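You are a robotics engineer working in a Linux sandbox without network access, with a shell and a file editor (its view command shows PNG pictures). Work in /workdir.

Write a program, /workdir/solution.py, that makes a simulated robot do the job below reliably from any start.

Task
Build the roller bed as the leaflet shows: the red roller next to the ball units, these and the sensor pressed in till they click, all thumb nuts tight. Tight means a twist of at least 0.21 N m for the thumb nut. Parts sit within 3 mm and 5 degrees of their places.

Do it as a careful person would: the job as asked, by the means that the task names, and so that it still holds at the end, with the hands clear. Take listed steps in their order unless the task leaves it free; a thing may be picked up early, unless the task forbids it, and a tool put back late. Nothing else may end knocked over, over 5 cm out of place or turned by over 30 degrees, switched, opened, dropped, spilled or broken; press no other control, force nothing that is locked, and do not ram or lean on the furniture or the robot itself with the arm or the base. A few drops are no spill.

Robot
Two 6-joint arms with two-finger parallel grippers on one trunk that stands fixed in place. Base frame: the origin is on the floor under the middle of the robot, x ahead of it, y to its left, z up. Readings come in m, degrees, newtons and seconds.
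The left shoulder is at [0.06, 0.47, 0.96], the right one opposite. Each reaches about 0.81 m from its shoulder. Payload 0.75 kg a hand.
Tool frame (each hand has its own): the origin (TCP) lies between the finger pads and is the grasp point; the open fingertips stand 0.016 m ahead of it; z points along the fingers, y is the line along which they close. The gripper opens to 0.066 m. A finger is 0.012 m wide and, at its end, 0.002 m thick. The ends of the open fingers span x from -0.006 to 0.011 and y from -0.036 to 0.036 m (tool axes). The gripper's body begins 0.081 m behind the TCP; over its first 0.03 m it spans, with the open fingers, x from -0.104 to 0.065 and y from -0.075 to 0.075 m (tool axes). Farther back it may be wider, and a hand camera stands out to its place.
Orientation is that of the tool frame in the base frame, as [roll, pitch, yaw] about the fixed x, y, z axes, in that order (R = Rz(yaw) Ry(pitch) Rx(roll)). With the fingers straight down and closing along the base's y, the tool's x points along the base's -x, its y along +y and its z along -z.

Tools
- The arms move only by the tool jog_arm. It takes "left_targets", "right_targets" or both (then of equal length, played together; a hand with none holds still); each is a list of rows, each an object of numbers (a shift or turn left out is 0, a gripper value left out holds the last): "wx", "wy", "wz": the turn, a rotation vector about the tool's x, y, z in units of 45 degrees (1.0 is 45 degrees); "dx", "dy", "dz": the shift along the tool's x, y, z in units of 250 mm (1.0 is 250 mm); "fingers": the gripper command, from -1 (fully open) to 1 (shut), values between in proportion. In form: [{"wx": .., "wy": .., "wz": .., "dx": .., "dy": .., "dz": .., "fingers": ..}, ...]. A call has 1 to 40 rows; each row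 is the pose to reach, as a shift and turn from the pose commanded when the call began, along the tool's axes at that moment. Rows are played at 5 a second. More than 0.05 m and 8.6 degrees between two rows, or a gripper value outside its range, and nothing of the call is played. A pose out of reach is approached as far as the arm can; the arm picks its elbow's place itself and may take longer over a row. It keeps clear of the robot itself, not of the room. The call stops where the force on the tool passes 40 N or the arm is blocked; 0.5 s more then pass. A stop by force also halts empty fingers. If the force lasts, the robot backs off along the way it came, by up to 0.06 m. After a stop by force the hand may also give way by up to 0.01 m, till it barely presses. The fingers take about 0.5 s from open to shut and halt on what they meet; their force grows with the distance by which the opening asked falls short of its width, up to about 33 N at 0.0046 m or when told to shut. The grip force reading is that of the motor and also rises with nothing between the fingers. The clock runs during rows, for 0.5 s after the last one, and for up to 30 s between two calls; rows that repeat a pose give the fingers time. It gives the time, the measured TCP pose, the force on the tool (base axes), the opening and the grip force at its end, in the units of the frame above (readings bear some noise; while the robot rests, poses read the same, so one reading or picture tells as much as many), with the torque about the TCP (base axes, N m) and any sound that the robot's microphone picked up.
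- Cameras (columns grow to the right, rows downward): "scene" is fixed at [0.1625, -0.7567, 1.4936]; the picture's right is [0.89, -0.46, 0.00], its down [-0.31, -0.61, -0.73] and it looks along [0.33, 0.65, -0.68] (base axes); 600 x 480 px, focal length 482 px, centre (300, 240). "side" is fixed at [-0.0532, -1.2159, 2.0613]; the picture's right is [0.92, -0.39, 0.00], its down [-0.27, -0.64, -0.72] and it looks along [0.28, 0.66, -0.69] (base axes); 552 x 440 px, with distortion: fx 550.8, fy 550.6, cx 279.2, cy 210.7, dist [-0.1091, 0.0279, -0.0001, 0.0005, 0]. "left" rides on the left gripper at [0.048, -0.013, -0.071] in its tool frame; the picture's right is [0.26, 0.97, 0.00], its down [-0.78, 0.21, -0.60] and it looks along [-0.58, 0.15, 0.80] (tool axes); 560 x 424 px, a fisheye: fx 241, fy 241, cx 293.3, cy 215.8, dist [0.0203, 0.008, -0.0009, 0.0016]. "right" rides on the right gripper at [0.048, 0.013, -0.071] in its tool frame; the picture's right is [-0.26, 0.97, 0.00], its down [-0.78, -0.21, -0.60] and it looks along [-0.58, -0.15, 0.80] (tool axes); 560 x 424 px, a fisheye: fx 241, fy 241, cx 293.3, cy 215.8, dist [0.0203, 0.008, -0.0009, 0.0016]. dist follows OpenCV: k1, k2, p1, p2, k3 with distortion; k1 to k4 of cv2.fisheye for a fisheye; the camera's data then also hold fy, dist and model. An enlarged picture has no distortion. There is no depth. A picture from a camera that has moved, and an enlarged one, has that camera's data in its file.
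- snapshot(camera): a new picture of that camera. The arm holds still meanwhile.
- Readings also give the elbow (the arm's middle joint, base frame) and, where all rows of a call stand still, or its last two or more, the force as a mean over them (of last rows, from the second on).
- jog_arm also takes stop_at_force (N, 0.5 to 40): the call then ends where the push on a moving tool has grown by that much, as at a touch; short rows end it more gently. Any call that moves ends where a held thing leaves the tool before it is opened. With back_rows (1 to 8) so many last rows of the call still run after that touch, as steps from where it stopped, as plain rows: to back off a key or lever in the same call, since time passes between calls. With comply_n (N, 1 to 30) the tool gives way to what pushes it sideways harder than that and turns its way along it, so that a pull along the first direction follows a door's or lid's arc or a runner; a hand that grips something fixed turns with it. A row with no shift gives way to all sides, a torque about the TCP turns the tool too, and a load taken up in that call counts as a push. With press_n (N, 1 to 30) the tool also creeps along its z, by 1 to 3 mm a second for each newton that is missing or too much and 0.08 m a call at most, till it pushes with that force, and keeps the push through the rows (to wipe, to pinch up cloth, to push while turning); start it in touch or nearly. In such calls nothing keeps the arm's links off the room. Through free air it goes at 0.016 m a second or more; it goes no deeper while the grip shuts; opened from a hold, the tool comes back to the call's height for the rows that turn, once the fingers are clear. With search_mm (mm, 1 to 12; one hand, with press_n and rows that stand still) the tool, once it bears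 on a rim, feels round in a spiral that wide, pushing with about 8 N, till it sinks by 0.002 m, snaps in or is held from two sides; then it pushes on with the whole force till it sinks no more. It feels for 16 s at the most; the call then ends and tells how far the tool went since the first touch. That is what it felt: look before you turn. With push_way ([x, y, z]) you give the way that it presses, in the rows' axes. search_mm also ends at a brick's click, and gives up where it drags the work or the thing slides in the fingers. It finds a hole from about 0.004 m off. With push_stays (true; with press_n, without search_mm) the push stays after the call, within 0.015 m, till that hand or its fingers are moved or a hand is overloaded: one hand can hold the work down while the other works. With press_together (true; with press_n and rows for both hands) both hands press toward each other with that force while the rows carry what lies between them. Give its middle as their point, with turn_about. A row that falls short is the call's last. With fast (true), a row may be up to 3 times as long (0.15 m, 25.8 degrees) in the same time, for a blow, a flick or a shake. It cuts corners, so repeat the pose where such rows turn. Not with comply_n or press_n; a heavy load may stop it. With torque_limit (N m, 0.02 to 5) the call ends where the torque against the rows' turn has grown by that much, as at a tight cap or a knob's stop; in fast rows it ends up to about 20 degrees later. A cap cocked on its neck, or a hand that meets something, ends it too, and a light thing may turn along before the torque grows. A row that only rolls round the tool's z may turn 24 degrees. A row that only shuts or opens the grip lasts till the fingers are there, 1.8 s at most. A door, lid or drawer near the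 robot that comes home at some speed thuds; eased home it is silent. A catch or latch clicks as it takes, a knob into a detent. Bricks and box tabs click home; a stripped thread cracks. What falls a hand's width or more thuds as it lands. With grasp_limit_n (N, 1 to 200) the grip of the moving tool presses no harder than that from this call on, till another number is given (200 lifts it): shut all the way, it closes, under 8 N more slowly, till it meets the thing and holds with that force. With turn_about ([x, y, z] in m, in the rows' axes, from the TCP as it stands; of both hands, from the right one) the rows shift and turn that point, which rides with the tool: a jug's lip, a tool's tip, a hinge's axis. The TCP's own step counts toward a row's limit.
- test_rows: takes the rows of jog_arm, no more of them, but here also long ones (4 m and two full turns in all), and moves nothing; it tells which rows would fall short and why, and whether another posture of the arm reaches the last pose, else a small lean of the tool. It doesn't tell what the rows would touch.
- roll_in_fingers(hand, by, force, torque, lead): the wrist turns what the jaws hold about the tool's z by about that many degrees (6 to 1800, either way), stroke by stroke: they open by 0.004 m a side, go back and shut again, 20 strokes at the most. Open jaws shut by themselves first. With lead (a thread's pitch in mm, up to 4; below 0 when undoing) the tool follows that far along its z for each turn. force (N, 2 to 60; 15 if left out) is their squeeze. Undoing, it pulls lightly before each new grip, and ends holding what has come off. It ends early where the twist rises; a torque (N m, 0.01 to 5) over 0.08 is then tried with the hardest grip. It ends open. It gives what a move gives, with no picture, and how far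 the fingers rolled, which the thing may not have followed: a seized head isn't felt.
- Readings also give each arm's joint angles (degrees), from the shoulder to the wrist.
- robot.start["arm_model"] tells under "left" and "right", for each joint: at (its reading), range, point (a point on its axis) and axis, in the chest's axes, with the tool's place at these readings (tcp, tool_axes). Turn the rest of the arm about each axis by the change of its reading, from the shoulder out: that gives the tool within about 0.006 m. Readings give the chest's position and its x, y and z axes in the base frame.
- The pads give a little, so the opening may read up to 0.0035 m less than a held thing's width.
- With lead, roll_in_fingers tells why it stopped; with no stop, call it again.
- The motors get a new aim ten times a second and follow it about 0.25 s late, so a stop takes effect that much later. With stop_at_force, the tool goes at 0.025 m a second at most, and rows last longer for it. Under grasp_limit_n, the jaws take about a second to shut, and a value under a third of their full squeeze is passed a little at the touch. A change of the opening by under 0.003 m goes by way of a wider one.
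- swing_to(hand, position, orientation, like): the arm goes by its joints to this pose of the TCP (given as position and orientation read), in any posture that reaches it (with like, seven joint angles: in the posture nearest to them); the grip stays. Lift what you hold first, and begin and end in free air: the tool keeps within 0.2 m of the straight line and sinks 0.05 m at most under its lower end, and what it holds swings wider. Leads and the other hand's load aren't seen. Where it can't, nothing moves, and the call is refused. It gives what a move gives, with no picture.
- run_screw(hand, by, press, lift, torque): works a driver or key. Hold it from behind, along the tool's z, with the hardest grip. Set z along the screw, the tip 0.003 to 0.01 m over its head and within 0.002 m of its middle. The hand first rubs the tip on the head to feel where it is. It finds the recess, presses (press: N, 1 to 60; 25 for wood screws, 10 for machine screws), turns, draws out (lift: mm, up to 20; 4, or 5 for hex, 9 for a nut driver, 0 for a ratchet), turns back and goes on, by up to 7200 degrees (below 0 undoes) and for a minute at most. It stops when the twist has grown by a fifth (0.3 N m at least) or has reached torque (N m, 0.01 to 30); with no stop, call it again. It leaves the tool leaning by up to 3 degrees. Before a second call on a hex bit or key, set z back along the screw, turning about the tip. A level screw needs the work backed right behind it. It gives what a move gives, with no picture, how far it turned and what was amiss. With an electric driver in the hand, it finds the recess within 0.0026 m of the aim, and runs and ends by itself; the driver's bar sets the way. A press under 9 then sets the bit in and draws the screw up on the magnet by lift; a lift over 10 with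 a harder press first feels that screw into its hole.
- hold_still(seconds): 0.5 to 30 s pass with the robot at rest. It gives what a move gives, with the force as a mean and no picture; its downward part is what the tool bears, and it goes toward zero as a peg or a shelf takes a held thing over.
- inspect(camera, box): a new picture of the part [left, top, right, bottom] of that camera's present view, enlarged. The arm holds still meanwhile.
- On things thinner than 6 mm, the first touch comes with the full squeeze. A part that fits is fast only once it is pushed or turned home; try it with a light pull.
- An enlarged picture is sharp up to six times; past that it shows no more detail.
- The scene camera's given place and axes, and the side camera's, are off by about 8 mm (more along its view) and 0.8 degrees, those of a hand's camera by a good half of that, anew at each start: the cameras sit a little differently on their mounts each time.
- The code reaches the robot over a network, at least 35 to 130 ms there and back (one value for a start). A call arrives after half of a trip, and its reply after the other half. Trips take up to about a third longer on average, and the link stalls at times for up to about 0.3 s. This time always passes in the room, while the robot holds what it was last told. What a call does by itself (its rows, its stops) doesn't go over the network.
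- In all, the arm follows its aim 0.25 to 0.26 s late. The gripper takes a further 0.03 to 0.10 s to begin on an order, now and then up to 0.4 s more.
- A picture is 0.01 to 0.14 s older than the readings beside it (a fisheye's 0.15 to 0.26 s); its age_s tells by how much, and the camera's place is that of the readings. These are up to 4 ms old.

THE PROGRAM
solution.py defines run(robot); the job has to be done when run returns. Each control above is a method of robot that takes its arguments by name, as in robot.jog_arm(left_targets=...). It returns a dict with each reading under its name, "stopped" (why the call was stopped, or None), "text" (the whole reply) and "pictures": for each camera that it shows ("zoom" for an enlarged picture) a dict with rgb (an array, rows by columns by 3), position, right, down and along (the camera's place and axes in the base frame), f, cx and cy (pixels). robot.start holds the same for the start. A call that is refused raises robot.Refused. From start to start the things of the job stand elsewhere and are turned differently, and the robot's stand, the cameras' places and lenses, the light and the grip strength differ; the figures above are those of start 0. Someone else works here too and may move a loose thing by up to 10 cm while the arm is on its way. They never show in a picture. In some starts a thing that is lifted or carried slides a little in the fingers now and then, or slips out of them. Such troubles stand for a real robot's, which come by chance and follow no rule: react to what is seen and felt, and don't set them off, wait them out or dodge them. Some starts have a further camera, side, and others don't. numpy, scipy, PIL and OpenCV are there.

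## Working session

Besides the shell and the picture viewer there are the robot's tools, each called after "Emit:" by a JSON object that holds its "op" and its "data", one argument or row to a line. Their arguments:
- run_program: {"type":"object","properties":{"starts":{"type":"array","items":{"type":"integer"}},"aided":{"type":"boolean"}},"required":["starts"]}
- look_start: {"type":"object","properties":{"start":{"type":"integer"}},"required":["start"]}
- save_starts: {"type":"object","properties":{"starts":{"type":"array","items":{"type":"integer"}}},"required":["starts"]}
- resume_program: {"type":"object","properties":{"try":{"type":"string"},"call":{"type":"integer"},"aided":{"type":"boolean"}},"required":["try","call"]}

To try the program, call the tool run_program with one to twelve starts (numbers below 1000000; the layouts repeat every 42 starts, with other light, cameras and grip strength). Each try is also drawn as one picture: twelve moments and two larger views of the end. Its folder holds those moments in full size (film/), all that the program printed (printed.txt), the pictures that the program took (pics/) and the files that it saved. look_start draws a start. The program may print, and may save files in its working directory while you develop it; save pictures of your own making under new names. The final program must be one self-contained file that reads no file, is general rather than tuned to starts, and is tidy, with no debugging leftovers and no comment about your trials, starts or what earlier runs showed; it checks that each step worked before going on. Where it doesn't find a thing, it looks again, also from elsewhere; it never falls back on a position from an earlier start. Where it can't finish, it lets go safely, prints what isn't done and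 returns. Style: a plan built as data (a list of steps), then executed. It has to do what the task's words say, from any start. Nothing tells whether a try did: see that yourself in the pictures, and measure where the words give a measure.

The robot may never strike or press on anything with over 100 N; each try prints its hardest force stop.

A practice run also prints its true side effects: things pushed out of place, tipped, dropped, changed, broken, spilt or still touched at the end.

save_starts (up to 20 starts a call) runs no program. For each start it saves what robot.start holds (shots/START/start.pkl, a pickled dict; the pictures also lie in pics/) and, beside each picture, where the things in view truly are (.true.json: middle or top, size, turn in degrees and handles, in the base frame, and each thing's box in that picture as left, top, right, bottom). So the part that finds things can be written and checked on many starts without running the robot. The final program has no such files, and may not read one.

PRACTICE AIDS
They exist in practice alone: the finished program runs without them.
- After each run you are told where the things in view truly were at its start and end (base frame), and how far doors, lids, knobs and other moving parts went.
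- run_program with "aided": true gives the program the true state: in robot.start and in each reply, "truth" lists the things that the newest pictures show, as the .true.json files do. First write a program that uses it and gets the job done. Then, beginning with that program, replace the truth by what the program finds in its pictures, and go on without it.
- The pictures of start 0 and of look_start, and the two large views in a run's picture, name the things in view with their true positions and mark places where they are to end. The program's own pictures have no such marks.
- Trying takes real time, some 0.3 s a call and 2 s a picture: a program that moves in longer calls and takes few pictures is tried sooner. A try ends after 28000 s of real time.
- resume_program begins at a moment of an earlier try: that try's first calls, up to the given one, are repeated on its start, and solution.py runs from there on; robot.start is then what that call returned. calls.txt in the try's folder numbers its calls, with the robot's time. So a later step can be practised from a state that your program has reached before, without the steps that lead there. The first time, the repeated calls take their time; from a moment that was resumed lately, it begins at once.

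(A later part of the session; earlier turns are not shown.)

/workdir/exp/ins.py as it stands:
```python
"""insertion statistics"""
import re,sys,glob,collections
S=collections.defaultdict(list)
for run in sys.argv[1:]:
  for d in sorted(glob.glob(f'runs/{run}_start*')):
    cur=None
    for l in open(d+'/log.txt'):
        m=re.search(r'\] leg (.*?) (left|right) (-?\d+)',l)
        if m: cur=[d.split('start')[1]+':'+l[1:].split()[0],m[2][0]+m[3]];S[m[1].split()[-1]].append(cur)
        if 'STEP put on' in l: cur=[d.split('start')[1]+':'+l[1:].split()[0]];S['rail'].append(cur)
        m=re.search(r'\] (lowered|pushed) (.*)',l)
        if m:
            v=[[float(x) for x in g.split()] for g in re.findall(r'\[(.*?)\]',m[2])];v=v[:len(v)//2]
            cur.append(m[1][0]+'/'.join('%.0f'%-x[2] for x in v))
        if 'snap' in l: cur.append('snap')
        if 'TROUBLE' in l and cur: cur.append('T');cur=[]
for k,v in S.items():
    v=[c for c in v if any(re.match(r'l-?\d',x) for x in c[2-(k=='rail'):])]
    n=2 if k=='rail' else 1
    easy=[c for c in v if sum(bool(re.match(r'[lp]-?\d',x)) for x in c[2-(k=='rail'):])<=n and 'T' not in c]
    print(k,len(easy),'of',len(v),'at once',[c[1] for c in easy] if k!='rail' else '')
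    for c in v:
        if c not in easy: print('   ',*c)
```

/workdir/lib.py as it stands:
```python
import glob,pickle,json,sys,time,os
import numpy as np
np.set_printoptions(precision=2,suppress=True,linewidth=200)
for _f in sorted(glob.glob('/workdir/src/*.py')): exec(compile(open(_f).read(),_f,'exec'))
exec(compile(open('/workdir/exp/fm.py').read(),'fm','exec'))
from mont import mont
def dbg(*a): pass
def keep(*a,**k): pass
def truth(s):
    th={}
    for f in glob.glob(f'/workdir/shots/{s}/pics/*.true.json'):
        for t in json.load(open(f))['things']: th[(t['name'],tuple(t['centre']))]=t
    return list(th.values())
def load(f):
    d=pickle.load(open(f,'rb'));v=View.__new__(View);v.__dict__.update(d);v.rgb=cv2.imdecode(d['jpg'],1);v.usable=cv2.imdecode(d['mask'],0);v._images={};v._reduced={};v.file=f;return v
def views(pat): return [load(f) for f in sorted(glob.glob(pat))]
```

Emit:
{"op": "run_program", "data": {
  "starts": [210,211,212,214,216,217,219,220,222,224],
  "aided": true
}}

```text
start 210: the program ran to its end; ended at 1196 s after 617 calls; force stops 0; side effects: none; picture: runs/019_start210/film.png
truly, at the start (base frame, m): steel roller middle [0.46, 0.42, 0.761], turned -75.0 degrees; steel roller middle [0.473, 0.372, 0.761], turned -75.0 degrees; steel roller middle [0.498, 0.275, 0.761], turned -75.0 degrees; steel roller middle [0.678, 0.194, 0.756], turned 52.0 degrees; brake roller middle [0.485, 0.323, 0.761], turned -75.0 degrees; guide rail middle [0.385, -0.053, 0.747], turned -94.0 degrees; guide rail middle [0.457, -0.044, 0.747], turned -93.0 degrees; ball unit middle [0.617, -0.34, 0.76], turned -90.0 degrees; ball unit middle [0.616, -0.46, 0.76], turned -90.0 degrees; pallet sensor middle [0.616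, -0.4, 0.758], turned -90.0 degrees; thumb nut middle [0.436, -0.266, 0.749], turned 23.0 degrees; thumb nut middle [0.562, -0.362, 0.764], turned -6.0 degrees; thumb nut middle [0.404, -0.34, 0.749], turned -97.0 degrees; thumb nut middle [0.462, -0.502, 0.749], turned 39.0 degrees; roller rest middle [0.485, 0.323, 0.745], turned -75.0 degrees
truly, at the end (base frame, m): steel roller middle [0.576, 0.094, 0.778], turned 90.0 degrees; steel roller middle [0.575, 0.042, 0.778], turned 90.0 degrees; steel roller middle [0.576, -0.01, 0.778], turned 90.0 degrees; steel roller middle [0.575, -0.062, 0.778], turned 90.0 degrees; brake roller middle [0.574, -0.114, 0.778], turned -90.0 degrees; guide rail middle [0.648, -0.03, 0.792], turned -90.0 degrees; guide rail middle [0.503, -0.03, 0.792], turned -90.0 degrees; ball unit middle [0.611, -0.17, 0.779], turned -83.0 degrees; ball unit middle [0.539, -0.17, 0.779], turned -68.0 degrees; pallet sensor middle [0.575, -0.17, 0.777], turned -68.0 degrees; thumb nut middle [0.647, 0.12, 0.813], turned 120.0 degrees; thumb nut middle [0.647, -0.18, 0.813], turned 61.0 degrees; thumb nut middle [0.503, 0.12, 0.813], turned -158.0 degrees; thumb nut middle [0.503, -0.18, 0.813], turned 75.0 degrees; roller rest middle [0.485, 0.325, 0.745], turned -75.0 degrees; nut board middle [0.581, -0.399, 0.748], turned -90.0 degrees
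The roller bed is built.

start 211: the program ran to its end; ended at 2155 s after 854 calls; force stops 0; side effects: none; picture: runs/019_start211/film.png
truly, at the start (base frame, m): steel roller middle [0.625, 0.507, 0.756], turned -43.0 degrees; steel roller middle [0.613, 0.333, 0.761], turned -108.0 degrees; steel roller middle [0.582, 0.238, 0.761], turned -108.0 degrees; steel roller middle [0.566, 0.191, 0.761], turned -108.0 degrees; brake roller middle [0.597, 0.286, 0.761], turned -108.0 degrees; guide rail middle [0.374, 0.029, 0.747], turned -89.0 degrees; guide rail middle [0.449, 0.021, 0.747], turned -85.0 degrees; ball unit middle [0.735, -0.211, 0.755], turned 149.0 degrees; ball unit middle [0.538, -0.43, 0.76], turned -88.0 degrees; pallet sensor middle [0.708, -0.334, 0.753], turned 31.0 degrees; thumb nut middle [0.44, -0.25, 0.749], turned 16.0 degrees; thumb nut middle [0.41, -0.357, 0.754], turned 103.0 degrees; thumb nut middle [0.438, -0.396, 0.764], turned -174.0 degrees; thumb nut middle [0.472, -0.494, 0.749], turned 121.0 degrees; nut board middle [0.501, -0.371, 0.748], turned -88.0 degrees
truly, at the end (base frame, m): steel roller middle [0.576, 0.042, 0.778], turned -90.0 degrees; steel roller middle [0.575, -0.01, 0.778], turned -90.0 degrees; steel roller middle [0.575, -0.062, 0.778], turned -90.0 degrees; steel roller middle [0.576, 0.094, 0.778], turned -90.0 degrees; brake roller middle [0.576, -0.114, 0.778], turned -90.0 degrees; guide rail middle [0.647, -0.03, 0.792], turned -90.0 degrees; guide rail middle [0.504, -0.03, 0.792], turned -90.0 degrees; ball unit middle [0.611, -0.17, 0.779], turned 104.0 degrees; ball unit middle [0.539, -0.17, 0.779], turned -73.0 degrees; pallet sensor middle [0.575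, -0.17, 0.777], turned 46.0 degrees; thumb nut middle [0.647, 0.12, 0.813], turned -52.0 degrees; thumb nut middle [0.647, -0.18, 0.813], turned -117.0 degrees; thumb nut middle [0.503, 0.12, 0.813], turned -37.0 degrees; thumb nut middle [0.503, -0.18, 0.813], turned -120.0 degrees; nut board middle [0.501, -0.371, 0.748], turned -88.0 degrees
lay in steel roller 1: the steel roller is not where it was
lay in steel roller 4: no steel roller is to be found
lay in steel roller 4: no steel roller is to be found
lay in steel roller 4: the steel roller is not where it was
lay in steel roller 4: the steel roller is not where it was
The roller bed is built.

start 212: the program ran to its end; ended at 1237 s after 670 calls; force stops 0; side effects: none; picture: runs/019_start212/film.png
truly, at the start (base frame, m): steel roller middle [0.44, 0.407, 0.756], turned -127.0 degrees; steel roller middle [0.449, 0.246, 0.761], turned -85.0 degrees; steel roller middle [0.458, 0.147, 0.761], turned -85.0 degrees; steel roller middle [0.352, 0.08, 0.758], turned 93.0 degrees; brake roller middle [0.453, 0.197, 0.761], turned -85.0 degrees; guide rail middle [0.285, -0.148, 0.747], turned -91.0 degrees; guide rail middle [0.342, -0.213, 0.747], turned 84.0 degrees; ball unit middle [0.509, -0.368, 0.76], turned -76.0 degrees; ball unit middle [0.375, -0.491, 0.755], turned -30.0 degrees; pallet sensor middle [0.524, -0.426, 0.758], turned -76.0 degrees; thumb nut middle [0.279, -0.37, 0.749], turned 26.0 degrees; thumb nut middle [0.3, -0.448, 0.749], turned -105.0 degrees; thumb nut middle [0.507, -0.491, 0.764], turned -44.0 degrees; thumb nut middle [0.393, -0.545, 0.749], turned 60.0 degrees; nut board middle [0.49, -0.435, 0.748], turned -76.0 degrees; roller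 rest middle [0.453, 0.197, 0.745], turned -85.0 degrees
truly, at the end (base frame, m): steel roller middle [0.474, -0.006, 0.778], turned 90.0 degrees; steel roller middle [0.475, -0.058, 0.778], turned 90.0 degrees; steel roller middle [0.476, -0.11, 0.778], turned 90.0 degrees; steel roller middle [0.475, -0.162, 0.778], turned -90.0 degrees; brake roller middle [0.476, -0.214, 0.778], turned -90.0 degrees; guide rail middle [0.547, -0.13, 0.792], turned -90.0 degrees; guide rail middle [0.403, -0.13, 0.792], turned 90.0 degrees; ball unit middle [0.511, -0.27, 0.779], turned -83.0 degrees; ball unit middle [0.439, -0.27, 0.779], turned -7.0 degrees; pallet sensor middle [0.475, -0.27, 0.777], turned -61.0 degrees; thumb nut middle [0.547, 0.02, 0.813], turned -143.0 degrees; thumb nut middle [0.403, 0.02, 0.813], turned -180.0 degrees; thumb nut middle [0.547, -0.28, 0.813], turned -16.0 degrees; thumb nut middle [0.403, -0.28, 0.813], turned -105.0 degrees; nut board middle [0.49, -0.435, 0.748], turned -76.0 degrees
The roller bed is built.

start 214: the program ran to its end; ended at 1117 s after 564 calls; force stops 0; side effects: none; picture: runs/019_start214/film.png
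truly, at the start (base frame, m): steel roller middle [0.475, 0.572, 0.756], turned 44.0 degrees; steel roller middle [0.545, 0.411, 0.761], turned -111.0 degrees; steel roller middle [0.509, 0.318, 0.761], turned -111.0 degrees; steel roller middle [0.492, 0.271, 0.761], turned -111.0 degrees; brake roller middle [0.527, 0.365, 0.761], turned -111.0 degrees; guide rail middle [0.322, 0.071, 0.747], turned -94.0 degrees; guide rail middle [0.412, 0.041, 0.747], turned 89.0 degrees; ball unit middle [0.569, -0.179, 0.755], turned -103.0 degrees; ball unit middle [0.529, -0.414, 0.76], turned -125.0 degrees; pallet sensor middle [0.659, -0.254, 0.749], turned 142.0 degrees; thumb nut middle [0.366, -0.172, 0.749], turned 14.0 degrees; thumb nut middle [0.529, -0.258, 0.764], turned -172.0 degrees; thumb nut middle [0.535, -0.328, 0.764], turned 64.0 degrees; thumb nut middle [0.393, -0.357, 0.749], turned -180.0 degrees; roller rest middle [0.527, 0.365, 0.745], turned -111.0 degrees
truly, at the end (base frame, m): steel roller middle [0.525, 0.144, 0.778], turned 90.0 degrees; steel roller middle [0.526, 0.092, 0.778], turned -90.0 degrees; steel roller middle [0.526, 0.04, 0.778], turned -90.0 degrees; steel roller middle [0.525, -0.012, 0.778], turned 90.0 degrees; brake roller middle [0.526, -0.064, 0.778], turned -90.0 degrees; guide rail middle [0.597, 0.02, 0.792], turned -90.0 degrees; guide rail middle [0.453, 0.02, 0.792], turned 90.0 degrees; ball unit middle [0.561, -0.12, 0.779], turned -142.0 degrees; ball unit middle [0.489, -0.12, 0.779], turned -110.0 degrees; pallet sensor middle [0.525, -0.12, 0.777], turned -175.0 degrees; thumb nut middle [0.597, 0.17, 0.813], turned 0.0 degrees; thumb nut middle [0.597, -0.13, 0.813], turned 150.0 degrees; thumb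 nut middle [0.453, 0.17, 0.813], turned 15.0 degrees; thumb nut middle [0.453, -0.13, 0.813], turned -158.0 degrees; roller rest middle [0.527, 0.365, 0.745], turned -111.0 degrees; nut board middle [0.535, -0.344, 0.748], turned -125.0 degrees
press in the sensor: the ball unit has been moved
The roller bed is built.

start 216: the program ran to its end; ended at 1111 s after 606 calls; force stops 0; side effects: none; picture: runs/019_start216/film.png
truly, at the start (base frame, m): steel roller middle [0.541, 0.564, 0.756], turned -68.0 degrees; steel roller middle [0.622, 0.401, 0.761], turned -100.0 degrees; steel roller middle [0.42, 0.324, 0.756], turned -2.0 degrees; steel roller middle [0.594, 0.253, 0.761], turned -100.0 degrees; brake roller middle [0.613, 0.351, 0.761], turned -100.0 degrees; guide rail middle [0.385, -0.185, 0.747], turned -88.0 degrees; guide rail middle [0.438, 0.028, 0.747], turned -93.0 degrees; ball unit middle [0.595, -0.22, 0.76], turned -89.0 degrees; ball unit middle [0.596, -0.34, 0.76], turned -89.0 degrees; pallet sensor middle [0.595, -0.28, 0.758], turned -89.0 degrees; thumb nut middle [0.428, -0.18, 0.749], turned 48.0 degrees; thumb nut middle [0.424, -0.264, 0.749], turned 83.0 degrees; thumb nut middle [0.467, -0.336, 0.754], turned -76.0 degrees; thumb nut middle [0.538, -0.435, 0.749], turned 79.0 degrees; nut board middle [0.56, -0.281, 0.748], turned -89.0 degrees; roller rest middle [0.613, 0.351, 0.745], turned -100.0 degrees
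truly, at the end (base frame, m): steel roller middle [0.576, 0.144, 0.778], turned -90.0 degrees; steel roller middle [0.575, 0.092, 0.778], turned -90.0 degrees; steel roller middle [0.575, 0.04, 0.778], turned -90.0 degrees; steel roller middle [0.574, -0.012, 0.778], turned -90.0 degrees; brake roller middle [0.575, -0.064, 0.778], turned 90.0 degrees; guide rail middle [0.647, 0.02, 0.792], turned -90.0 degrees; guide rail middle [0.503, 0.02, 0.792], turned -90.0 degrees; ball unit middle [0.611, -0.12, 0.779], turned -119.0 degrees; ball unit middle [0.539, -0.12, 0.779], turned -74.0 degrees; pallet sensor middle [0.575, -0.12, 0.777], turned -68.0 degrees; thumb nut middle [0.647, 0.17, 0.813], turned 129.0 degrees; thumb nut middle [0.647, -0.13, 0.813], turned 164.0 degrees; thumb nut middle [0.503, 0.17, 0.813], turned -174.0 degrees; thumb nut middle [0.503, -0.13, 0.813], turned 112.0 degrees; roller rest middle [0.613, 0.352, 0.745], turned -100.0 degrees; nut board middle [0.56, -0.281, 0.748], turned -89.0 degrees
The roller bed is built.

start 217: the program ran to its end; ended at 1179 s after 610 calls; force stops 0; side effects: none; picture: runs/019_start217/film.png
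truly, at the start (base frame, m): steel roller middle [0.463, 0.409, 0.761], turned -91.0 degrees; steel roller middle [0.462, 0.359, 0.761], turned -91.0 degrees; steel roller middle [0.46, 0.259, 0.761], turned -91.0 degrees; steel roller middle [0.433, 0.1, 0.762], turned 33.0 degrees; brake roller middle [0.461, 0.309, 0.761], turned -91.0 degrees; guide rail middle [0.216, -0.134, 0.747], turned -88.0 degrees; guide rail middle [0.283, -0.078, 0.747], turned 85.0 degrees; ball unit middle [0.54, -0.24, 0.755], turned -58.0 degrees; ball unit middle [0.41, -0.428, 0.76], turned -89.0 degrees; pallet sensor middle [0.563, -0.285, 0.753], turned 44.0 degrees; thumb nut middle [0.302, -0.255, 0.752], turned 144.0 degrees; thumb nut middle [0.289, -0.315, 0.749], turned -58.0 degrees; thumb nut middle [0.367, -0.39, 0.764], turned 112.0 degrees; thumb nut middle [0.287, -0.423, 0.754], turned -76.0 degrees; nut board middle [0.374, -0.368, 0.748], turned -89.0 degrees; roller rest middle [0.461, 0.309, 0.745], turned -91.0 degrees
truly, at the end (base frame, m): steel roller middle [0.425, 0.042, 0.778], turned -90.0 degrees; steel roller middle [0.425, -0.01, 0.778], turned -90.0 degrees; steel roller middle [0.425, -0.062, 0.778], turned 90.0 degrees; steel roller middle [0.425, 0.094, 0.778], turned 90.0 degrees; brake roller middle [0.424, -0.114, 0.778], turned 90.0 degrees; guide rail middle [0.497, -0.03, 0.792], turned -90.0 degrees; guide rail middle [0.353, -0.03, 0.792], turned 90.0 degrees; ball unit middle [0.461, -0.17, 0.779], turned -58.0 degrees; ball unit middle [0.389, -0.17, 0.779], turned -75.0 degrees; pallet sensor middle [0.425, -0.17, 0.777], turned 59.0 degrees; thumb nut middle [0.497, 0.12, 0.813], turned 64.0 degrees; thumb nut middle [0.353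, 0.12, 0.813], turned -172.0 degrees; thumb nut middle [0.497, -0.18, 0.813], turned 128.0 degrees; thumb nut middle [0.353, -0.18, 0.813], turned 62.0 degrees; nut board middle [0.374, -0.368, 0.748], turned -89.0 degrees; roller rest middle [0.461, 0.311, 0.745], turned -91.0 degrees
The roller bed is built.

start 219: the program ran to its end; ended at 1493 s after 713 calls; force stops 0; side effects: none; picture: runs/019_start219/film.png
truly, at the start (base frame, m): steel roller middle [0.452, 0.406, 0.756], turned 81.0 degrees; steel roller middle [0.435, 0.305, 0.761], turned -90.0 degrees; steel roller middle [0.378, 0.204, 0.761], turned 89.0 degrees; steel roller middle [0.453, 0.116, 0.756], turned 89.0 degrees; brake roller middle [0.435, 0.255, 0.761], turned -90.0 degrees; guide rail middle [0.277, -0.045, 0.747], turned 98.0 degrees; guide rail middle [0.342, -0.073, 0.747], turned -92.0 degrees; ball unit middle [0.635, -0.276, 0.755], turned 32.0 degrees; ball unit middle [0.619, -0.466, 0.755], turned -176.0 degrees; pallet sensor middle [0.566, -0.341, 0.753], turned -56.0 degrees; thumb nut middle [0.375, -0.27, 0.749], turned 79.0 degrees; thumb nut middle [0.36, -0.414, 0.764], turned -84.0 degrees; thumb nut middle [0.475, -0.399, 0.754], turned -65.0 degrees; thumb nut middle [0.418, -0.59, 0.749], turned 34.0 degrees; roller rest middle [0.435, 0.255, 0.745], turned -90.0 degrees; nut board middle [0.398, -0.437, 0.748], turned -84.0 degrees
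truly, at the end (base frame, m): steel roller middle [0.474, 0.044, 0.778], turned 90.0 degrees; steel roller middle [0.475, -0.008, 0.778], turned 90.0 degrees; steel roller middle [0.475, -0.06, 0.778], turned -90.0 degrees; steel roller middle [0.476, -0.112, 0.778], turned 90.0 degrees; brake roller middle [0.476, -0.164, 0.778], turned -90.0 degrees; guide rail middle [0.547, -0.081, 0.792], turned 90.0 degrees; guide rail middle [0.403, -0.081, 0.792], turned -90.0 degrees; ball unit middle [0.511, -0.22, 0.779], turned 32.0 degrees; ball unit middle [0.439, -0.22, 0.779], turned -153.0 degrees; pallet sensor middle [0.475, -0.22, 0.777], turned -40.0 degrees; thumb nut middle [0.547, 0.07, 0.813], turned 25.0 degrees; thumb nut middle [0.403, 0.07, 0.813], turned -131.0 degrees; thumb nut middle [0.547, -0.23, 0.813], turned 49.0 degrees; thumb nut middle [0.403, -0.23, 0.813], turned -104.0 degrees; nut board middle [0.398, -0.437, 0.748], turned -84.0 degrees; roller rest middle [0.435, 0.254, 0.745], turned -90.0 degrees
lay in steel roller 4: the steel roller is not under the hand
lay in steel roller 4: the steel roller is not under the hand
The roller bed is built.

start 220: the program ran to its end; ended at 2639 s after 1196 calls; force stops 0; side effects: none; picture: runs/019_start220/film.png
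truly, at the start (base frame, m): steel roller middle [0.572, 0.468, 0.756], turned -95.0 degrees; steel roller middle [0.526, 0.278, 0.761], turned -85.0 degrees; steel roller middle [0.534, 0.179, 0.761], turned -85.0 degrees; steel roller middle [0.538, 0.129, 0.761], turned -85.0 degrees; brake roller middle [0.53, 0.229, 0.761], turned -85.0 degrees; guide rail middle [0.381, -0.086, 0.747], turned -90.0 degrees; guide rail middle [0.429, -0.062, 0.747], turned -90.0 degrees; ball unit middle [0.607, -0.287, 0.752], turned -10.0 degrees; ball unit middle [0.643, -0.488, 0.76], turned -75.0 degrees; pallet sensor middle [0.627, -0.43, 0.758], turned -75.0 degrees; thumb nut middle [0.393, -0.304, 0.749], turned 171.0 degrees; thumb nut middle [0.589, -0.386, 0.764], turned 114.0 degrees; thumb nut middle [0.504, -0.468, 0.749], turned 179.0 degrees; thumb nut middle [0.405, -0.451, 0.749], turned 111.0 degrees; nut board middle [0.594, -0.439, 0.748], turned -75.0 degrees; roller rest middle [0.53, 0.229, 0.745], turned -85.0 degrees
truly, at the end (base frame, m): steel roller middle [0.575, 0.044, 0.778], turned -90.0 degrees; steel roller middle [0.574, -0.008, 0.778], turned -90.0 degrees; steel roller middle [0.576, -0.06, 0.778], turned -90.0 degrees; steel roller middle [0.575, -0.112, 0.778], turned -90.0 degrees; brake roller middle [0.576, -0.164, 0.778], turned -90.0 degrees; guide rail middle [0.68, -0.084, 0.787], turned -108.0 degrees; guide rail middle [0.646, -0.079, 0.806], turned -91.0 degrees; ball unit middle [0.611, -0.22, 0.779], turned 41.0 degrees; ball unit middle [0.539, -0.22, 0.779], turned -54.0 degrees; pallet sensor middle [0.575, -0.22, 0.777], turned -54.0 degrees; thumb nut middle [0.393, -0.304, 0.749], turned 171.0 degrees; thumb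 nut middle [0.589, -0.386, 0.764], turned 114.0 degrees; thumb nut middle [0.504, -0.468, 0.749], turned 179.0 degrees; thumb nut middle [0.405, -0.451, 0.749], turned 111.0 degrees; nut board middle [0.594, -0.439, 0.748], turned -75.0 degrees
press in the far ball unit: the ball unit is not under the hand
put on the far guide rail: the guide rail is held up
put on the far guide rail: the guide rail is held up
put on the far guide rail: the guide rail does not go in
put on the far guide rail: stopped in row 1 (left hand): the held thing left the tool; the commanded pose is now the measured one
put on the far guide rail: the guide rail is held up
put on the far guide rail: the guide rail does not go in
put on the far guide rail: there is no room to grip the rail
put on the far guide rail: there is no room to grip the rail
put on the far guide rail: there is no room to grip the rail
put on the far guide rail: there is no room to grip the rail
Not done: put on the far guide rail; put on the near guide rail; tighten the far left thumb nut; tighten the far right thumb nut; tighten the near left thumb nut; tighten the near right thumb nut

start 222: the program ran to its end; ended at 1147 s after 596 calls; force stops 0; side effects: none; picture: runs/019_start222/film.png
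truly, at the start (base frame, m): steel roller middle [0.471, 0.48, 0.761], turned -97.0 degrees; steel roller middle [0.465, 0.431, 0.761], turned -97.0 degrees; steel roller middle [0.452, 0.331, 0.761], turned -97.0 degrees; steel roller middle [0.47, 0.143, 0.762], turned 38.0 degrees; brake roller middle [0.458, 0.381, 0.761], turned -97.0 degrees; guide rail middle [0.289, 0.0, 0.747], turned 93.0 degrees; guide rail middle [0.356, 0.039, 0.747], turned -85.0 degrees; ball unit middle [0.568, -0.232, 0.755], turned 172.0 degrees; ball unit middle [0.576, -0.455, 0.755], turned -159.0 degrees; pallet sensor middle [0.657, -0.305, 0.753], turned 21.0 degrees; thumb nut middle [0.375, -0.21, 0.764], turned -82.0 degrees; thumb nut middle [0.438, -0.284, 0.764], turned -169.0 degrees; thumb nut middle [0.317, -0.383, 0.749], turned -21.0 degrees; thumb nut middle [0.361, -0.458, 0.749], turned -108.0 degrees; nut board middle [0.42, -0.286, 0.748], turned -82.0 degrees; roller rest middle [0.458, 0.381, 0.745], turned -97.0 degrees
truly, at the end (base frame, m): steel roller middle [0.475, 0.144, 0.778], turned -90.0 degrees; steel roller middle [0.475, 0.092, 0.778], turned -90.0 degrees; steel roller middle [0.475, -0.012, 0.778], turned 90.0 degrees; steel roller middle [0.476, 0.04, 0.778], turned -90.0 degrees; brake roller middle [0.474, -0.064, 0.778], turned 90.0 degrees; guide rail middle [0.547, 0.02, 0.792], turned 90.0 degrees; guide rail middle [0.403, 0.021, 0.792], turned -90.0 degrees; ball unit middle [0.511, -0.12, 0.779], turned 172.0 degrees; ball unit middle [0.439, -0.12, 0.779], turned -139.0 degrees; pallet sensor middle [0.475, -0.12, 0.777], turned 4.0 degrees; thumb nut middle [0.547, 0.17, 0.813], turned -30.0 degrees; thumb nut middle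 [0.547, -0.13, 0.813], turned -158.0 degrees; thumb nut middle [0.403, 0.17, 0.813], turned -108.0 degrees; thumb nut middle [0.403, -0.13, 0.813], turned -55.0 degrees; roller rest middle [0.459, 0.383, 0.745], turned -97.0 degrees; nut board middle [0.42, -0.286, 0.748], turned -82.0 degrees
The roller bed is built.

start 224: the program ran to its end; ended at 1371 s after 697 calls; force stops 0; side effects: none; picture: runs/019_start224/film.png
truly, at the start (base frame, m): steel roller middle [0.629, 0.521, 0.758], turned 33.0 degrees; steel roller middle [0.597, 0.428, 0.761], turned -117.0 degrees; steel roller middle [0.551, 0.339, 0.761], turned -117.0 degrees; steel roller middle [0.529, 0.294, 0.761], turned -117.0 degrees; brake roller middle [0.574, 0.383, 0.761], turned -117.0 degrees; guide rail middle [0.382, -0.042, 0.747], turned 88.0 degrees; guide rail middle [0.463, 0.023, 0.747], turned -93.0 degrees; ball unit middle [0.665, -0.273, 0.76], turned -102.0 degrees; ball unit middle [0.593, -0.466, 0.752], turned 96.0 degrees; pallet sensor middle [0.652, -0.331, 0.758], turned -102.0 degrees; thumb nut middle [0.39, -0.227, 0.749], turned -75.0 degrees; thumb nut middle [0.546, -0.269, 0.752], turned -81.0 degrees; thumb nut middle [0.391, -0.307, 0.749], turned 49.0 degrees; thumb nut middle [0.413, -0.426, 0.749], turned -106.0 degrees
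truly, at the end (base frame, m): steel roller middle [0.576, 0.144, 0.778], turned 90.0 degrees; steel roller middle [0.575, 0.092, 0.778], turned -90.0 degrees; steel roller middle [0.575, 0.04, 0.778], turned -90.0 degrees; steel roller middle [0.575, -0.012, 0.778], turned 90.0 degrees; brake roller middle [0.576, -0.064, 0.778], turned -90.0 degrees; guide rail middle [0.647, 0.019, 0.792], turned 90.0 degrees; guide rail middle [0.503, 0.02, 0.792], turned -90.0 degrees; ball unit middle [0.611, -0.12, 0.779], turned -91.0 degrees; ball unit middle [0.539, -0.12, 0.779], turned 101.0 degrees; pallet sensor middle [0.575, -0.12, 0.777], turned -88.0 degrees; thumb nut middle [0.647, -0.13, 0.813], turned -165.0 degrees; thumb nut middle [0.647, 0.17, 0.813], turned 158.0 degrees; thumb nut middle [0.503, 0.17, 0.813], turned 90.0 degrees; thumb nut middle [0.503, -0.13, 0.813], turned -75.0 degrees; roller rest middle [0.574, 0.384, 0.745], turned -117.0 degrees
press in the near ball unit: the ball unit does not go in
The roller bed is built.
```

```bash
cd /workdir; n=$(grep "STEP put on the far" runs/019_start220/log.txt | head -1 | cut -c2- | cut -d' ' -f1); grep -E "TROUBLE|calibrated" runs/019_start220/log.txt | cut -c1-150; W=170 ./rng 019 220 $n $((n+75)) "sight|stock"; python3 exp/ins.py 019
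```

```text
[40 85 9] calibrated left [-1.43  0.22 -0.44  1.96 -0.96 -0.66] [573.23 -85.67 739.91] [ 2.  1.  1.  1.  3.  2. 23.  1.  1.  3.  5.  0.  2.  2.  1.  2
[40 85 9] calibrated right [-2.32 -0.37  0.21  4.28  2.42 -0.52] [573.23 -85.67 739.91] [ 2.  1.  1.  1.  3.  2. 23.  1.  1.  3.  5.  0.  2.  2.  1.  
[112 240 78] TROUBLE the ball unit is not under the hand
[471 996 268] TROUBLE the guide rail is held up
[535 1162 379] TROUBLE the guide rail is held up
[682 1423 412] TROUBLE the guide rail does not go in
[772 1659 596] TROUBLE stopped in row 1 (left hand): the held thing left the tool; the commanded pose is now the measured one
[952 2053 774] TROUBLE the guide rail is held up
[1122 2426 983] TROUBLE the guide rail does not go in
[1186 2623 1171] TROUBLE there is no room to grip the rail
[1189 2626 1173] TROUBLE there is no room to grip the rail
[1192 2630 1174] TROUBLE there is no room to grip the rail
[1195 2633 1175] TROUBLE there is no room to grip the rail
[436 932 262] seated? steel roller 0.75 [-0.18 -0.16 0.08] 0.2
[436 932 263] STEP put on the far guide rail
[439 942 263] study guide rail 0.85 1.00 1.00 [-0.52 0.2 0.81] [-0.01 -0 1]
[440 942 263] rail grip left (155, 25, 50, 0, 0, 0) 12.2
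[440 942 263] rail grip right (155, 8, 35, 0, 3.141592653589793, 0) 3.8
[443 957 266] close left guide rail 0.99 n 196 [-0.98 0.62 -2.99 0.26 -0.32 -0.09]
[444 957 266] close right guide rail 0.98 n 124 [0.22 0.42 0.09 -0.09 0.94 -0.16]
[450 967 266] at grip [-0.34 0.03 -0.24] [-1.31 -0.94 -0.73]
[451 968 266] shut [23.7, 20.400000000000002]
[454 972 267] in hand left guide rail 0.23 n 59 [0.02 3.64 -0.49 0.69 0.09 0.68]
[454 972 267] wider 0.50 [-5.09 7.56 6.4 -0.5 0.01 0.33] TAKEN
[455 972 267] in hand right guide rail 0.98 n 106 [6.96 0.12 0.74 0.13 0.54 -2.07]
[460 982 267] in hand left guide rail 0.56 n 55 [2.39 0.68 -3.7 1.33 -0.4 -0.27]
[460 982 268] wider 0.39 [-13.15 -10.87 -43.47 12.51 5.46 -1.61] 
[462 982 268] in hand right guide rail 0.95 n 106 [-0.04 -0.55 -1.23 -0.57 0.33 -0.06]
[471 996 268] hover [-3.96 -6.29 -0] [-0.93 3.92 1] ['[-3 79 79] y-92 t1']
[471 996 268] TROUBLE the guide rail is held up
[491 1102 374] seated? red roller 0.55 [-1.03 1.49 -0.45] 0.4
[494 1104 375] seated? steel roller 0.67 [-0.58 -0.58 0.27] 1.2
[497 1107 375] seated? steel roller 0.64 [-0.39 -1.78 -0.16] 1.6
[500 1109 376] seated? steel roller 0.71 [0.16 -1.73 0.25] 0.2
[503 1112 376] seated? steel roller 0.49 [0.32 0.65 -0.36] 0.6
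[503 1112 376] STEP put on the far guide rail
[505 1115 377] study guide rail 1.00 1.00 0.99 [-1.72 14.18 2.46] [-0.01 0 1]
[506 1115 377] rail grip left (155, 25, 50, 0, 0, 0) 9.1
[506 1115 377] rail grip right (155, 8, 30, 0, 3.141592653589793, 0) 2.9
[509 1128 378] close left guide rail 0.99 n 189 [0.44 0.61 -1.67 0.17 -0.39 0.15]
[510 1128 378] close right guide rail 0.95 n 118 [0.69 -0.02 0.37 -0.32 1.26 -0.07]
sensor 9 of 10 at once ['r15', 'r25', 'r-10', 'r50', 'r15', 'r5', 'r10', 'r10', 'r20']
    222:102 r20 l10 p10 l1 snap
unit 16 of 21 at once ['r15', 'r10', 'r5', 'r-10', 'r-10', 'r15', 'r5', 'r25', 'r10', 'r-10', 'r15', 'r10', 'r10', 'r-5', 'r25', 'r10']
    211:108 r-45 l8 p-0 snap
    216:138 r10 l8 p1 snap
    220:151 r45 l10 p10 l10 p10 l10 p10 l3 snap
    222:142 r10 l8 p2 snap
    224:156 r45 l10 p10 l10 p10 l10 p10 l10 p10 l10 p10 l10 p10 l10 p10 l10 p10 T
roller 44 of 50 at once ['r110', 'r-60', 'l60', 'l65', 'l75', 'r-70', 'r-65', 'l-65', 'l-75', 'r-100', 'l65', 'l75', 'l-105', 'r-75', 'l-110', 'l-80', 'l-85', 'l-90', 'l-65', 'l-115', 'l-75', 'l95', 'l75', 'l-105', 'l95', 'l90', 'l-95', 'r90', 'l70', 'l80', 'l-90', 'r100', 'r110', 'r120', 'l115', 'l-70', 'l-110', 'l-100', 'l-100', 'l-90', 'r-55', 'l-110', 'l-75', 'l-80']
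    211:376 l115 l1 T
    212:166 r90 l10 p10 l10 p10 l0
    216:188 r120 l12 l7 p0
    219:236 r90 l11 p2
    222:281 l-90 l8 p-1
    224:397 l-75 l7 p0
rail 10 of 21 at once 
    210:372 l18/19 l15/7 p15/3 l15/6 p15/1 l5/4
    211:639 l19/23 l6/16 p5/16 l5/8
    212:332 l19/18 l15/15 p14/15 l6/14 p2/14 l3/8
    214:356 l16/17 l16/7 p16/4 l16/6 p16/5 l7/5
    217:350 l18/19 l15/4 p15/5 l15/5 p15/5 l7/4
    217:415 l20/31 p17/31 l19/28 p18/28 l17/19 l5/4
    219:514 l20/30 p17/29 l18/19 l6/6
    220:557 l28/20 p28/17 l28/17 p28/19 l19/17 l15/15 p15/15 l15/15 p15/15 l15/15 p15/15 l15/15 p15/15 l15/15 p15/15 l15/15 p15/14 l15/15 p15/14 l15/15 p15/15 l15/14 p15/14 l15/15 p15/15 l15/14 p15/14 l11/15 p5/15 l6/15 p2/15 l4/15 p3/15 l3/15 p1/15 T
    220:836 l28/20 p28/18 l28/19 p28/19 l22/19 l15/16 p15/16 l15/16 p15/15 l15/15 p15/14 l15/15 p15/15 l15/15 p15/15 l15/15 p15/15 l15/15 p15/15 l15/15 p15/15 l15/15 p15/15 l15/15 p15/15 l15/15 p15/15 l15/15 p15/15 T
    220:1013 l17/21 l12/16 p10/16 l9/17 p9/17 l10/17 p8/16 l8/17 p8/17 l8/17 p9/16 l8/16 p8/16 l8/16 p8/15 l10/16 p9/16 l8/16 p9/15 l10/15 p7/16 l7/16 p7/16 l10/15 p8/15 l8/15 p7/15 l8/15 p7/15 l8/16 p7/15 T
    222:345 l17/20 l15/16 p15/16 l5/3
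nut 31 of 36 at once ['l30', 'r25', 'r45', 'r0', 'l30', 'r50', 'r50', 'r0', 'r-5', 'r-15', 'l45', 'r20', 'r50', 'r-5', 'l25', 'r30', 'l-55', 'r5', 'r45', 'r-5', 'r25', 'r-50', 'r45', 'r55', 'l5', 'r10', 'r-10', 'l25', 'r30', 'l5', 'r0']
    212:434 r-35 l6 p5 l5 p5 l5 p5 l6 p5 l5 p5 l5 p5 l5 p5 l6 p5 l5 p5 l2
    212:627 r50 l7 p7 l7 p7 l0
    219:624 r20 l6 p3
    219:672 r-55 l7 p6 l7 p6 l-0
    222:544 r45 l5 p-2
```

```bash
cd /workdir && W=150 ./rng 019 220 511 625 "sight|stock|seated|wider.* $|lowered"; cat sc.py; ./py sc.py tmp/a.png 4 400 019:220:443,454,460,462,570,571,596,598
```

```text
[514 1136 378] at grip [0.43 0.39 0.96] [-0.29 -0.35 -0.09]
[515 1137 378] shut [24.099999999999998, 20.6]
[518 1140 378] in hand left guide rail 0.21 n 60 [2.49 3.82 -2.51 0.89 0.03 0.08]
[518 1140 378] wider 0.33 [-13.49 4.36 -36.32 9.01 3.18 -0.79] TAKEN
[519 1140 378] in hand right guide rail 0.93 n 96 [4.19 0.08 1.46 -0.27 0.72 -1.38]
[524 1147 379] in hand left guide rail 0.15 n 99 [-4.3 2.71 -0.93 0.37 -0.23 0.42]
[524 1147 379] wider 0.65 [-11.68 -12.44 3.63 0.4 0.11 0.93] TAKEN
[526 1147 379] in hand right guide rail 0.97 n 99 [0.98 0.18 1.76 0.98 -1.88 -0.34]
[535 1162 379] hover [2.84 7.49 -5.62] [0.69 -3.12 0.06] ['[-9 84 88] y-94 t4']
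[535 1162 379] TROUBLE the guide rail is held up
[557 1222 408] STEP put on the far guide rail
[559 1225 409] study guide rail 0.93 1.00 0.97 [-2.15 -17.96 3.78] [-0.01 0.01 1]
[560 1225 409] rail grip left (155, 25, 50, 0, 3.141592653589793, 0) 9.8
[560 1225 409] rail grip right (155, 8, 30, 0, 3.141592653589793, 0) 4.1
[563 1238 409] close left guide rail 0.95 n 96 [-6.43 -6.25 5.99 0.91 -0.33 0.58]
[564 1238 409] close right guide rail 0.99 n 118 [-6.52 -6.39 4.93 -1.6 -0.68 0.48]
[572 1251 409] at grip [-0.3 -0.05 -1.07] [-0.01 0.22 -0.17]
[573 1252 409] shut [24.0, 20.299999999999997]
[576 1256 409] in hand left guide rail 0.96 n 107 [7.63 -1.6 5.06 -0.64 0.06 2.78]
[577 1256 410] in hand right guide rail 0.94 n 96 [3.62 -0.18 3.03 -1.01 0.7 -1.29]
[582 1261 410] in hand left guide rail 0.98 n 120 [-5.48 -0.57 -0.55 0.23 -0.01 -2.12]
[584 1261 410] in hand right guide rail 0.91 n 106 [-0.91 0.29 0.51 0.98 0.59 0.08]
[586 1265 410] hover [-0.02 -0.08 0.17] [0.38 0.04 -0.62] ['[-7 74 81] y-90 t2']
[588 1270 410] pushed [-2.04 0.49 -27.8] [0.98 0.8 -17.35] [-1.4 1.5 4.5] [-2.2 -1.8 -0.5]
[591 1271 411] in hand left guide rail 1.00 n 129 [-0.61 0.19 -4.97 1.87 -0.04 -0.32]
[593 1274 411] hover [-0.04 -0.08 0.12] ['[-5 74 74] y-90 t3']
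[595 1279 411] pushed [-3.95 0.71 -27.63] [-0.47 1.09 -19.39] [7.7 -1.3 6.1] [1.3 -0.4 2.2]
[598 1280 411] in hand left guide rail 0.98 n 126 [0.31 -0.11 0.5 -0.12 -0.12 0.03]
[607 1293 411] hover [0 0.96 -1.37] ['[-5 74 76] y-90 t3']
[611 1300 411] hover [-0.48 -0.73 0.28] [-0.44 0.98 -0.15] ['[-5 75 68] y-90 t2']
[613 1304 411] pushed [-1.43 -0.45 -15.05] [-1.39 1.26 -14.96] [-17.9 10.8 10.9] [-2 -3.6 12.2]
[616 1309 411] hover [-0.12 -1.02 0.86] [0.1 0.85 0.69] ['[-5 75 67] y-90 t2']
[618 1313 411] pushed [-1.54 -0.7 -15.19] [-1.4 1.49 -14.94] [-6.4 6.9 10.4] [-17.5 -6.2 7.8]
[621 1317 411] hover [-0.83 -0.85 -1.66] [-0.47 1.63 0.28] ['[-5 75 69] y-90 t2']
[623 1322 411] pushed [-1.27 -0.99 -15.36] [-1.37 1.21 -14.71] [-14.8 8.3 9.2] [5.4 -2.2 10.3]
"""sc.py out cols size run:start:call,call : kept views by call number"""
from lib import *
out,cols,size=sys.argv[1],int(sys.argv[2]),int(sys.argv[3]);ims=[]
for p in sys.argv[4:]:
    r,s,n=p.split(':');want=[int(k) for k in n.split(',')]
    for f in sorted(glob.glob(f'runs/{r}_start{s}/v/*')):
        if pickle.load(open(f,'rb'))['call'] in want:
            v=load(f);it=[(globals()[k].shape,T) for k,T in getattr(v,'items',[])]
            im=draw(v,it if not os.environ.get('RAW') else [],size/v.rgb.shape[1]);cv2.putText(im,s+' '+os.path.basename(v.file)[:-4]+' c%d'%v.call,(3,12),0,0.4,(255,255,0));ims.append(im)
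mont(ims,out,cols)
```

View /workdir/tmp/a.png

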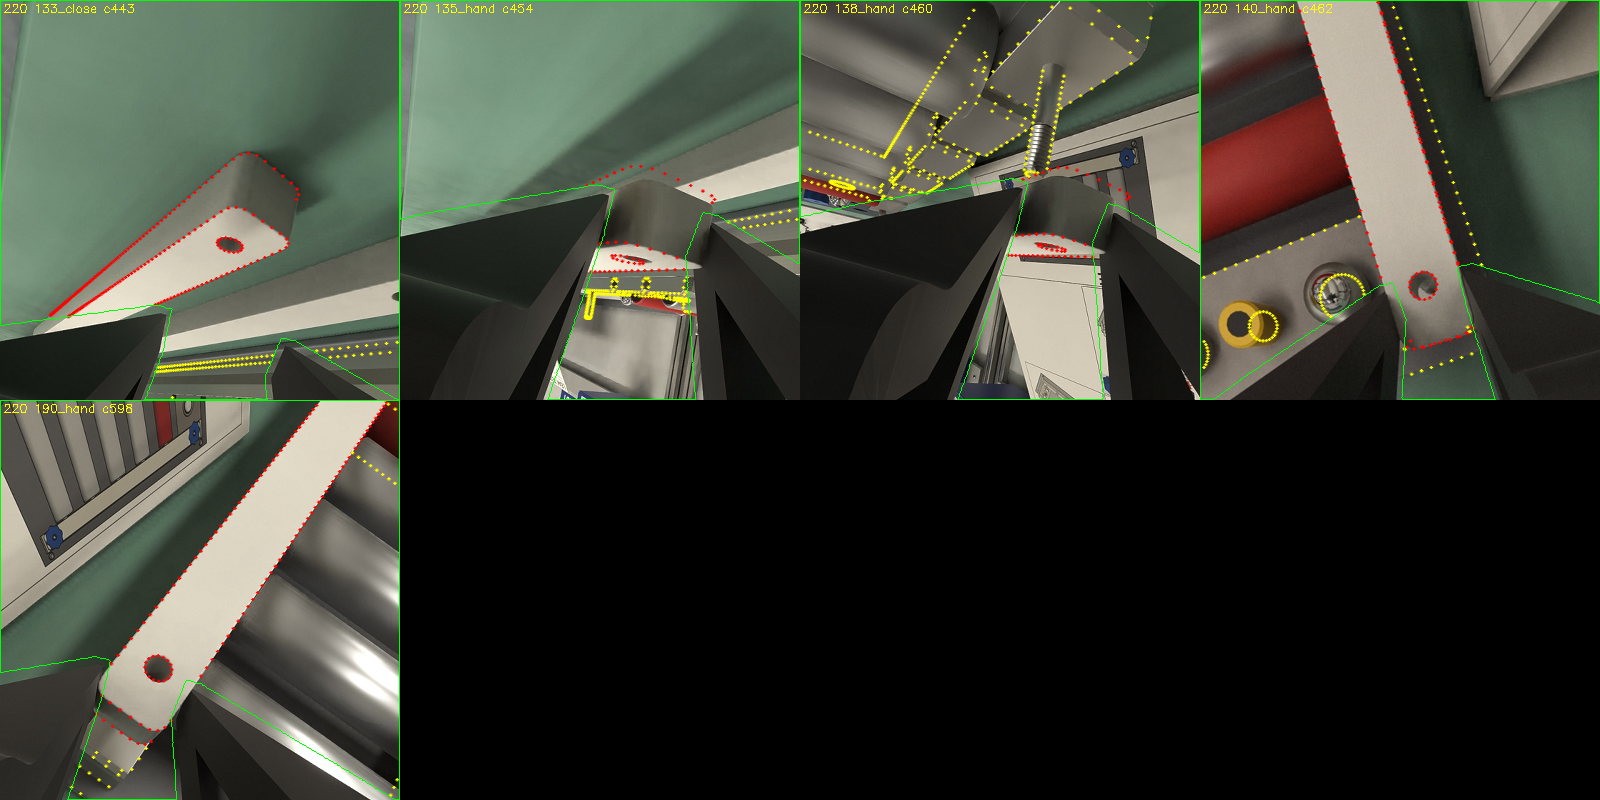

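```bash
cd /workdir && W=130 ./rng 019 224 156 225 "sight|stock|seated|wider.* $|pushed"; grep calibrated runs/019_start224/log.txt | cut -c1-100; ./py sc.py tmp/a.png 4 330 019:224:$(grep "in hand" runs/019_start224/log.txt | awk '{n=substr($1,2)+0} n>156&&n<240{print n}' | sed -n '1p;2p;4p;8p' | paste -sd,)
```

```text
[156 321 99] leg ball unit right 45 cost 1.7+2.4 then 0.0 [140 -36 24] [0 0 1]
[158 332 99] close right ball unit 0.68 n 166 [-0.07 1.18 -1.39 -0.07 -0.07 -0.46]
[161 337 99] at grip [0.18 -0.34 -0.52]
[162 338 99] shut [22.4]
[165 342 99] in hand right ball unit 0.80 n 134 [-0.19 0.23 1.14 0.3 0.3 -0.48]
[169 350 99] in hand right ball unit 0.73 n 135 [0 -0.09 -0.11 -0.18 0.26 0]
[172 354 99] hover [-0.01 0.12 -0.1] ['[143 -41 52] y-20 t0']
[173 357 99] lowered [-4.97 -1.31 -9.52] [4.6 3.8 4.3]
[177 360 100] in hand right ball unit 0.75 n 135 [-0.02 -0.01 -0.03 0.04 0.01 -0]
[186 373 100] hover [0.17 -0.7 0.05] ['[143 -40 52] y-20 t0']
[187 375 100] lowered [-5.63 -2.68 -9.66] [0.5 -0.8 3]
[191 379 100] in hand right ball unit 0.75 n 135 [0.01 -0.01 0.02 -0.06 -0.26 -0]
[195 385 101] hover [0.15 -0.26 -0.3] ['[142 -42 52] y-20 t1']
[196 387 101] lowered [-5.09 -0.66 -9.75] [5.3 4.9 3.4]
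[200 391 101] in hand right ball unit 0.72 n 134 [0.06 0.03 -0.02 0.1 0.04 0]
[209 404 101] hover [0.19 0.68 0.53] ['[144 -41 51] y-20 t0']
[210 406 101] lowered [-5.05 0.17 -9.55] [2 3.5 5.2]
[214 410 102] in hand right ball unit 0.72 n 134 [0.1 -0.05 0.03 -0.17 -0.53 0]
[215 412 102] hover [-0.03 0.02 0.47] ['[142 -41 51] y-20 t1']
[216 414 102] lowered [-4.14 -2.74 -10.06] [-0.3 -2.4 4.3]
[220 418 102] in hand right ball unit 0.71 n 133 [-0.09 0.03 0.1 -0.06 -0.23 -0]
[222 421 103] hover [-0.09 -0.37 0.19] ['[143 -41 52] y-20 t1']
[223 423 103] lowered [-2.61 0.98 -9.61] [-0.6 0.4 4.6]
[40 85 9] calibrated left [ 2.   -0.35  0.15 -4.15  0.71  0.69] [577.58  23.71 740.01] [4. 1. 1. 1. 
[40 85 9] calibrated right [ 0.37  0.18 -0.41  0.09 -1.45 -1.49] [577.58  23.71 740.01] [4. 1. 1. 1.
```

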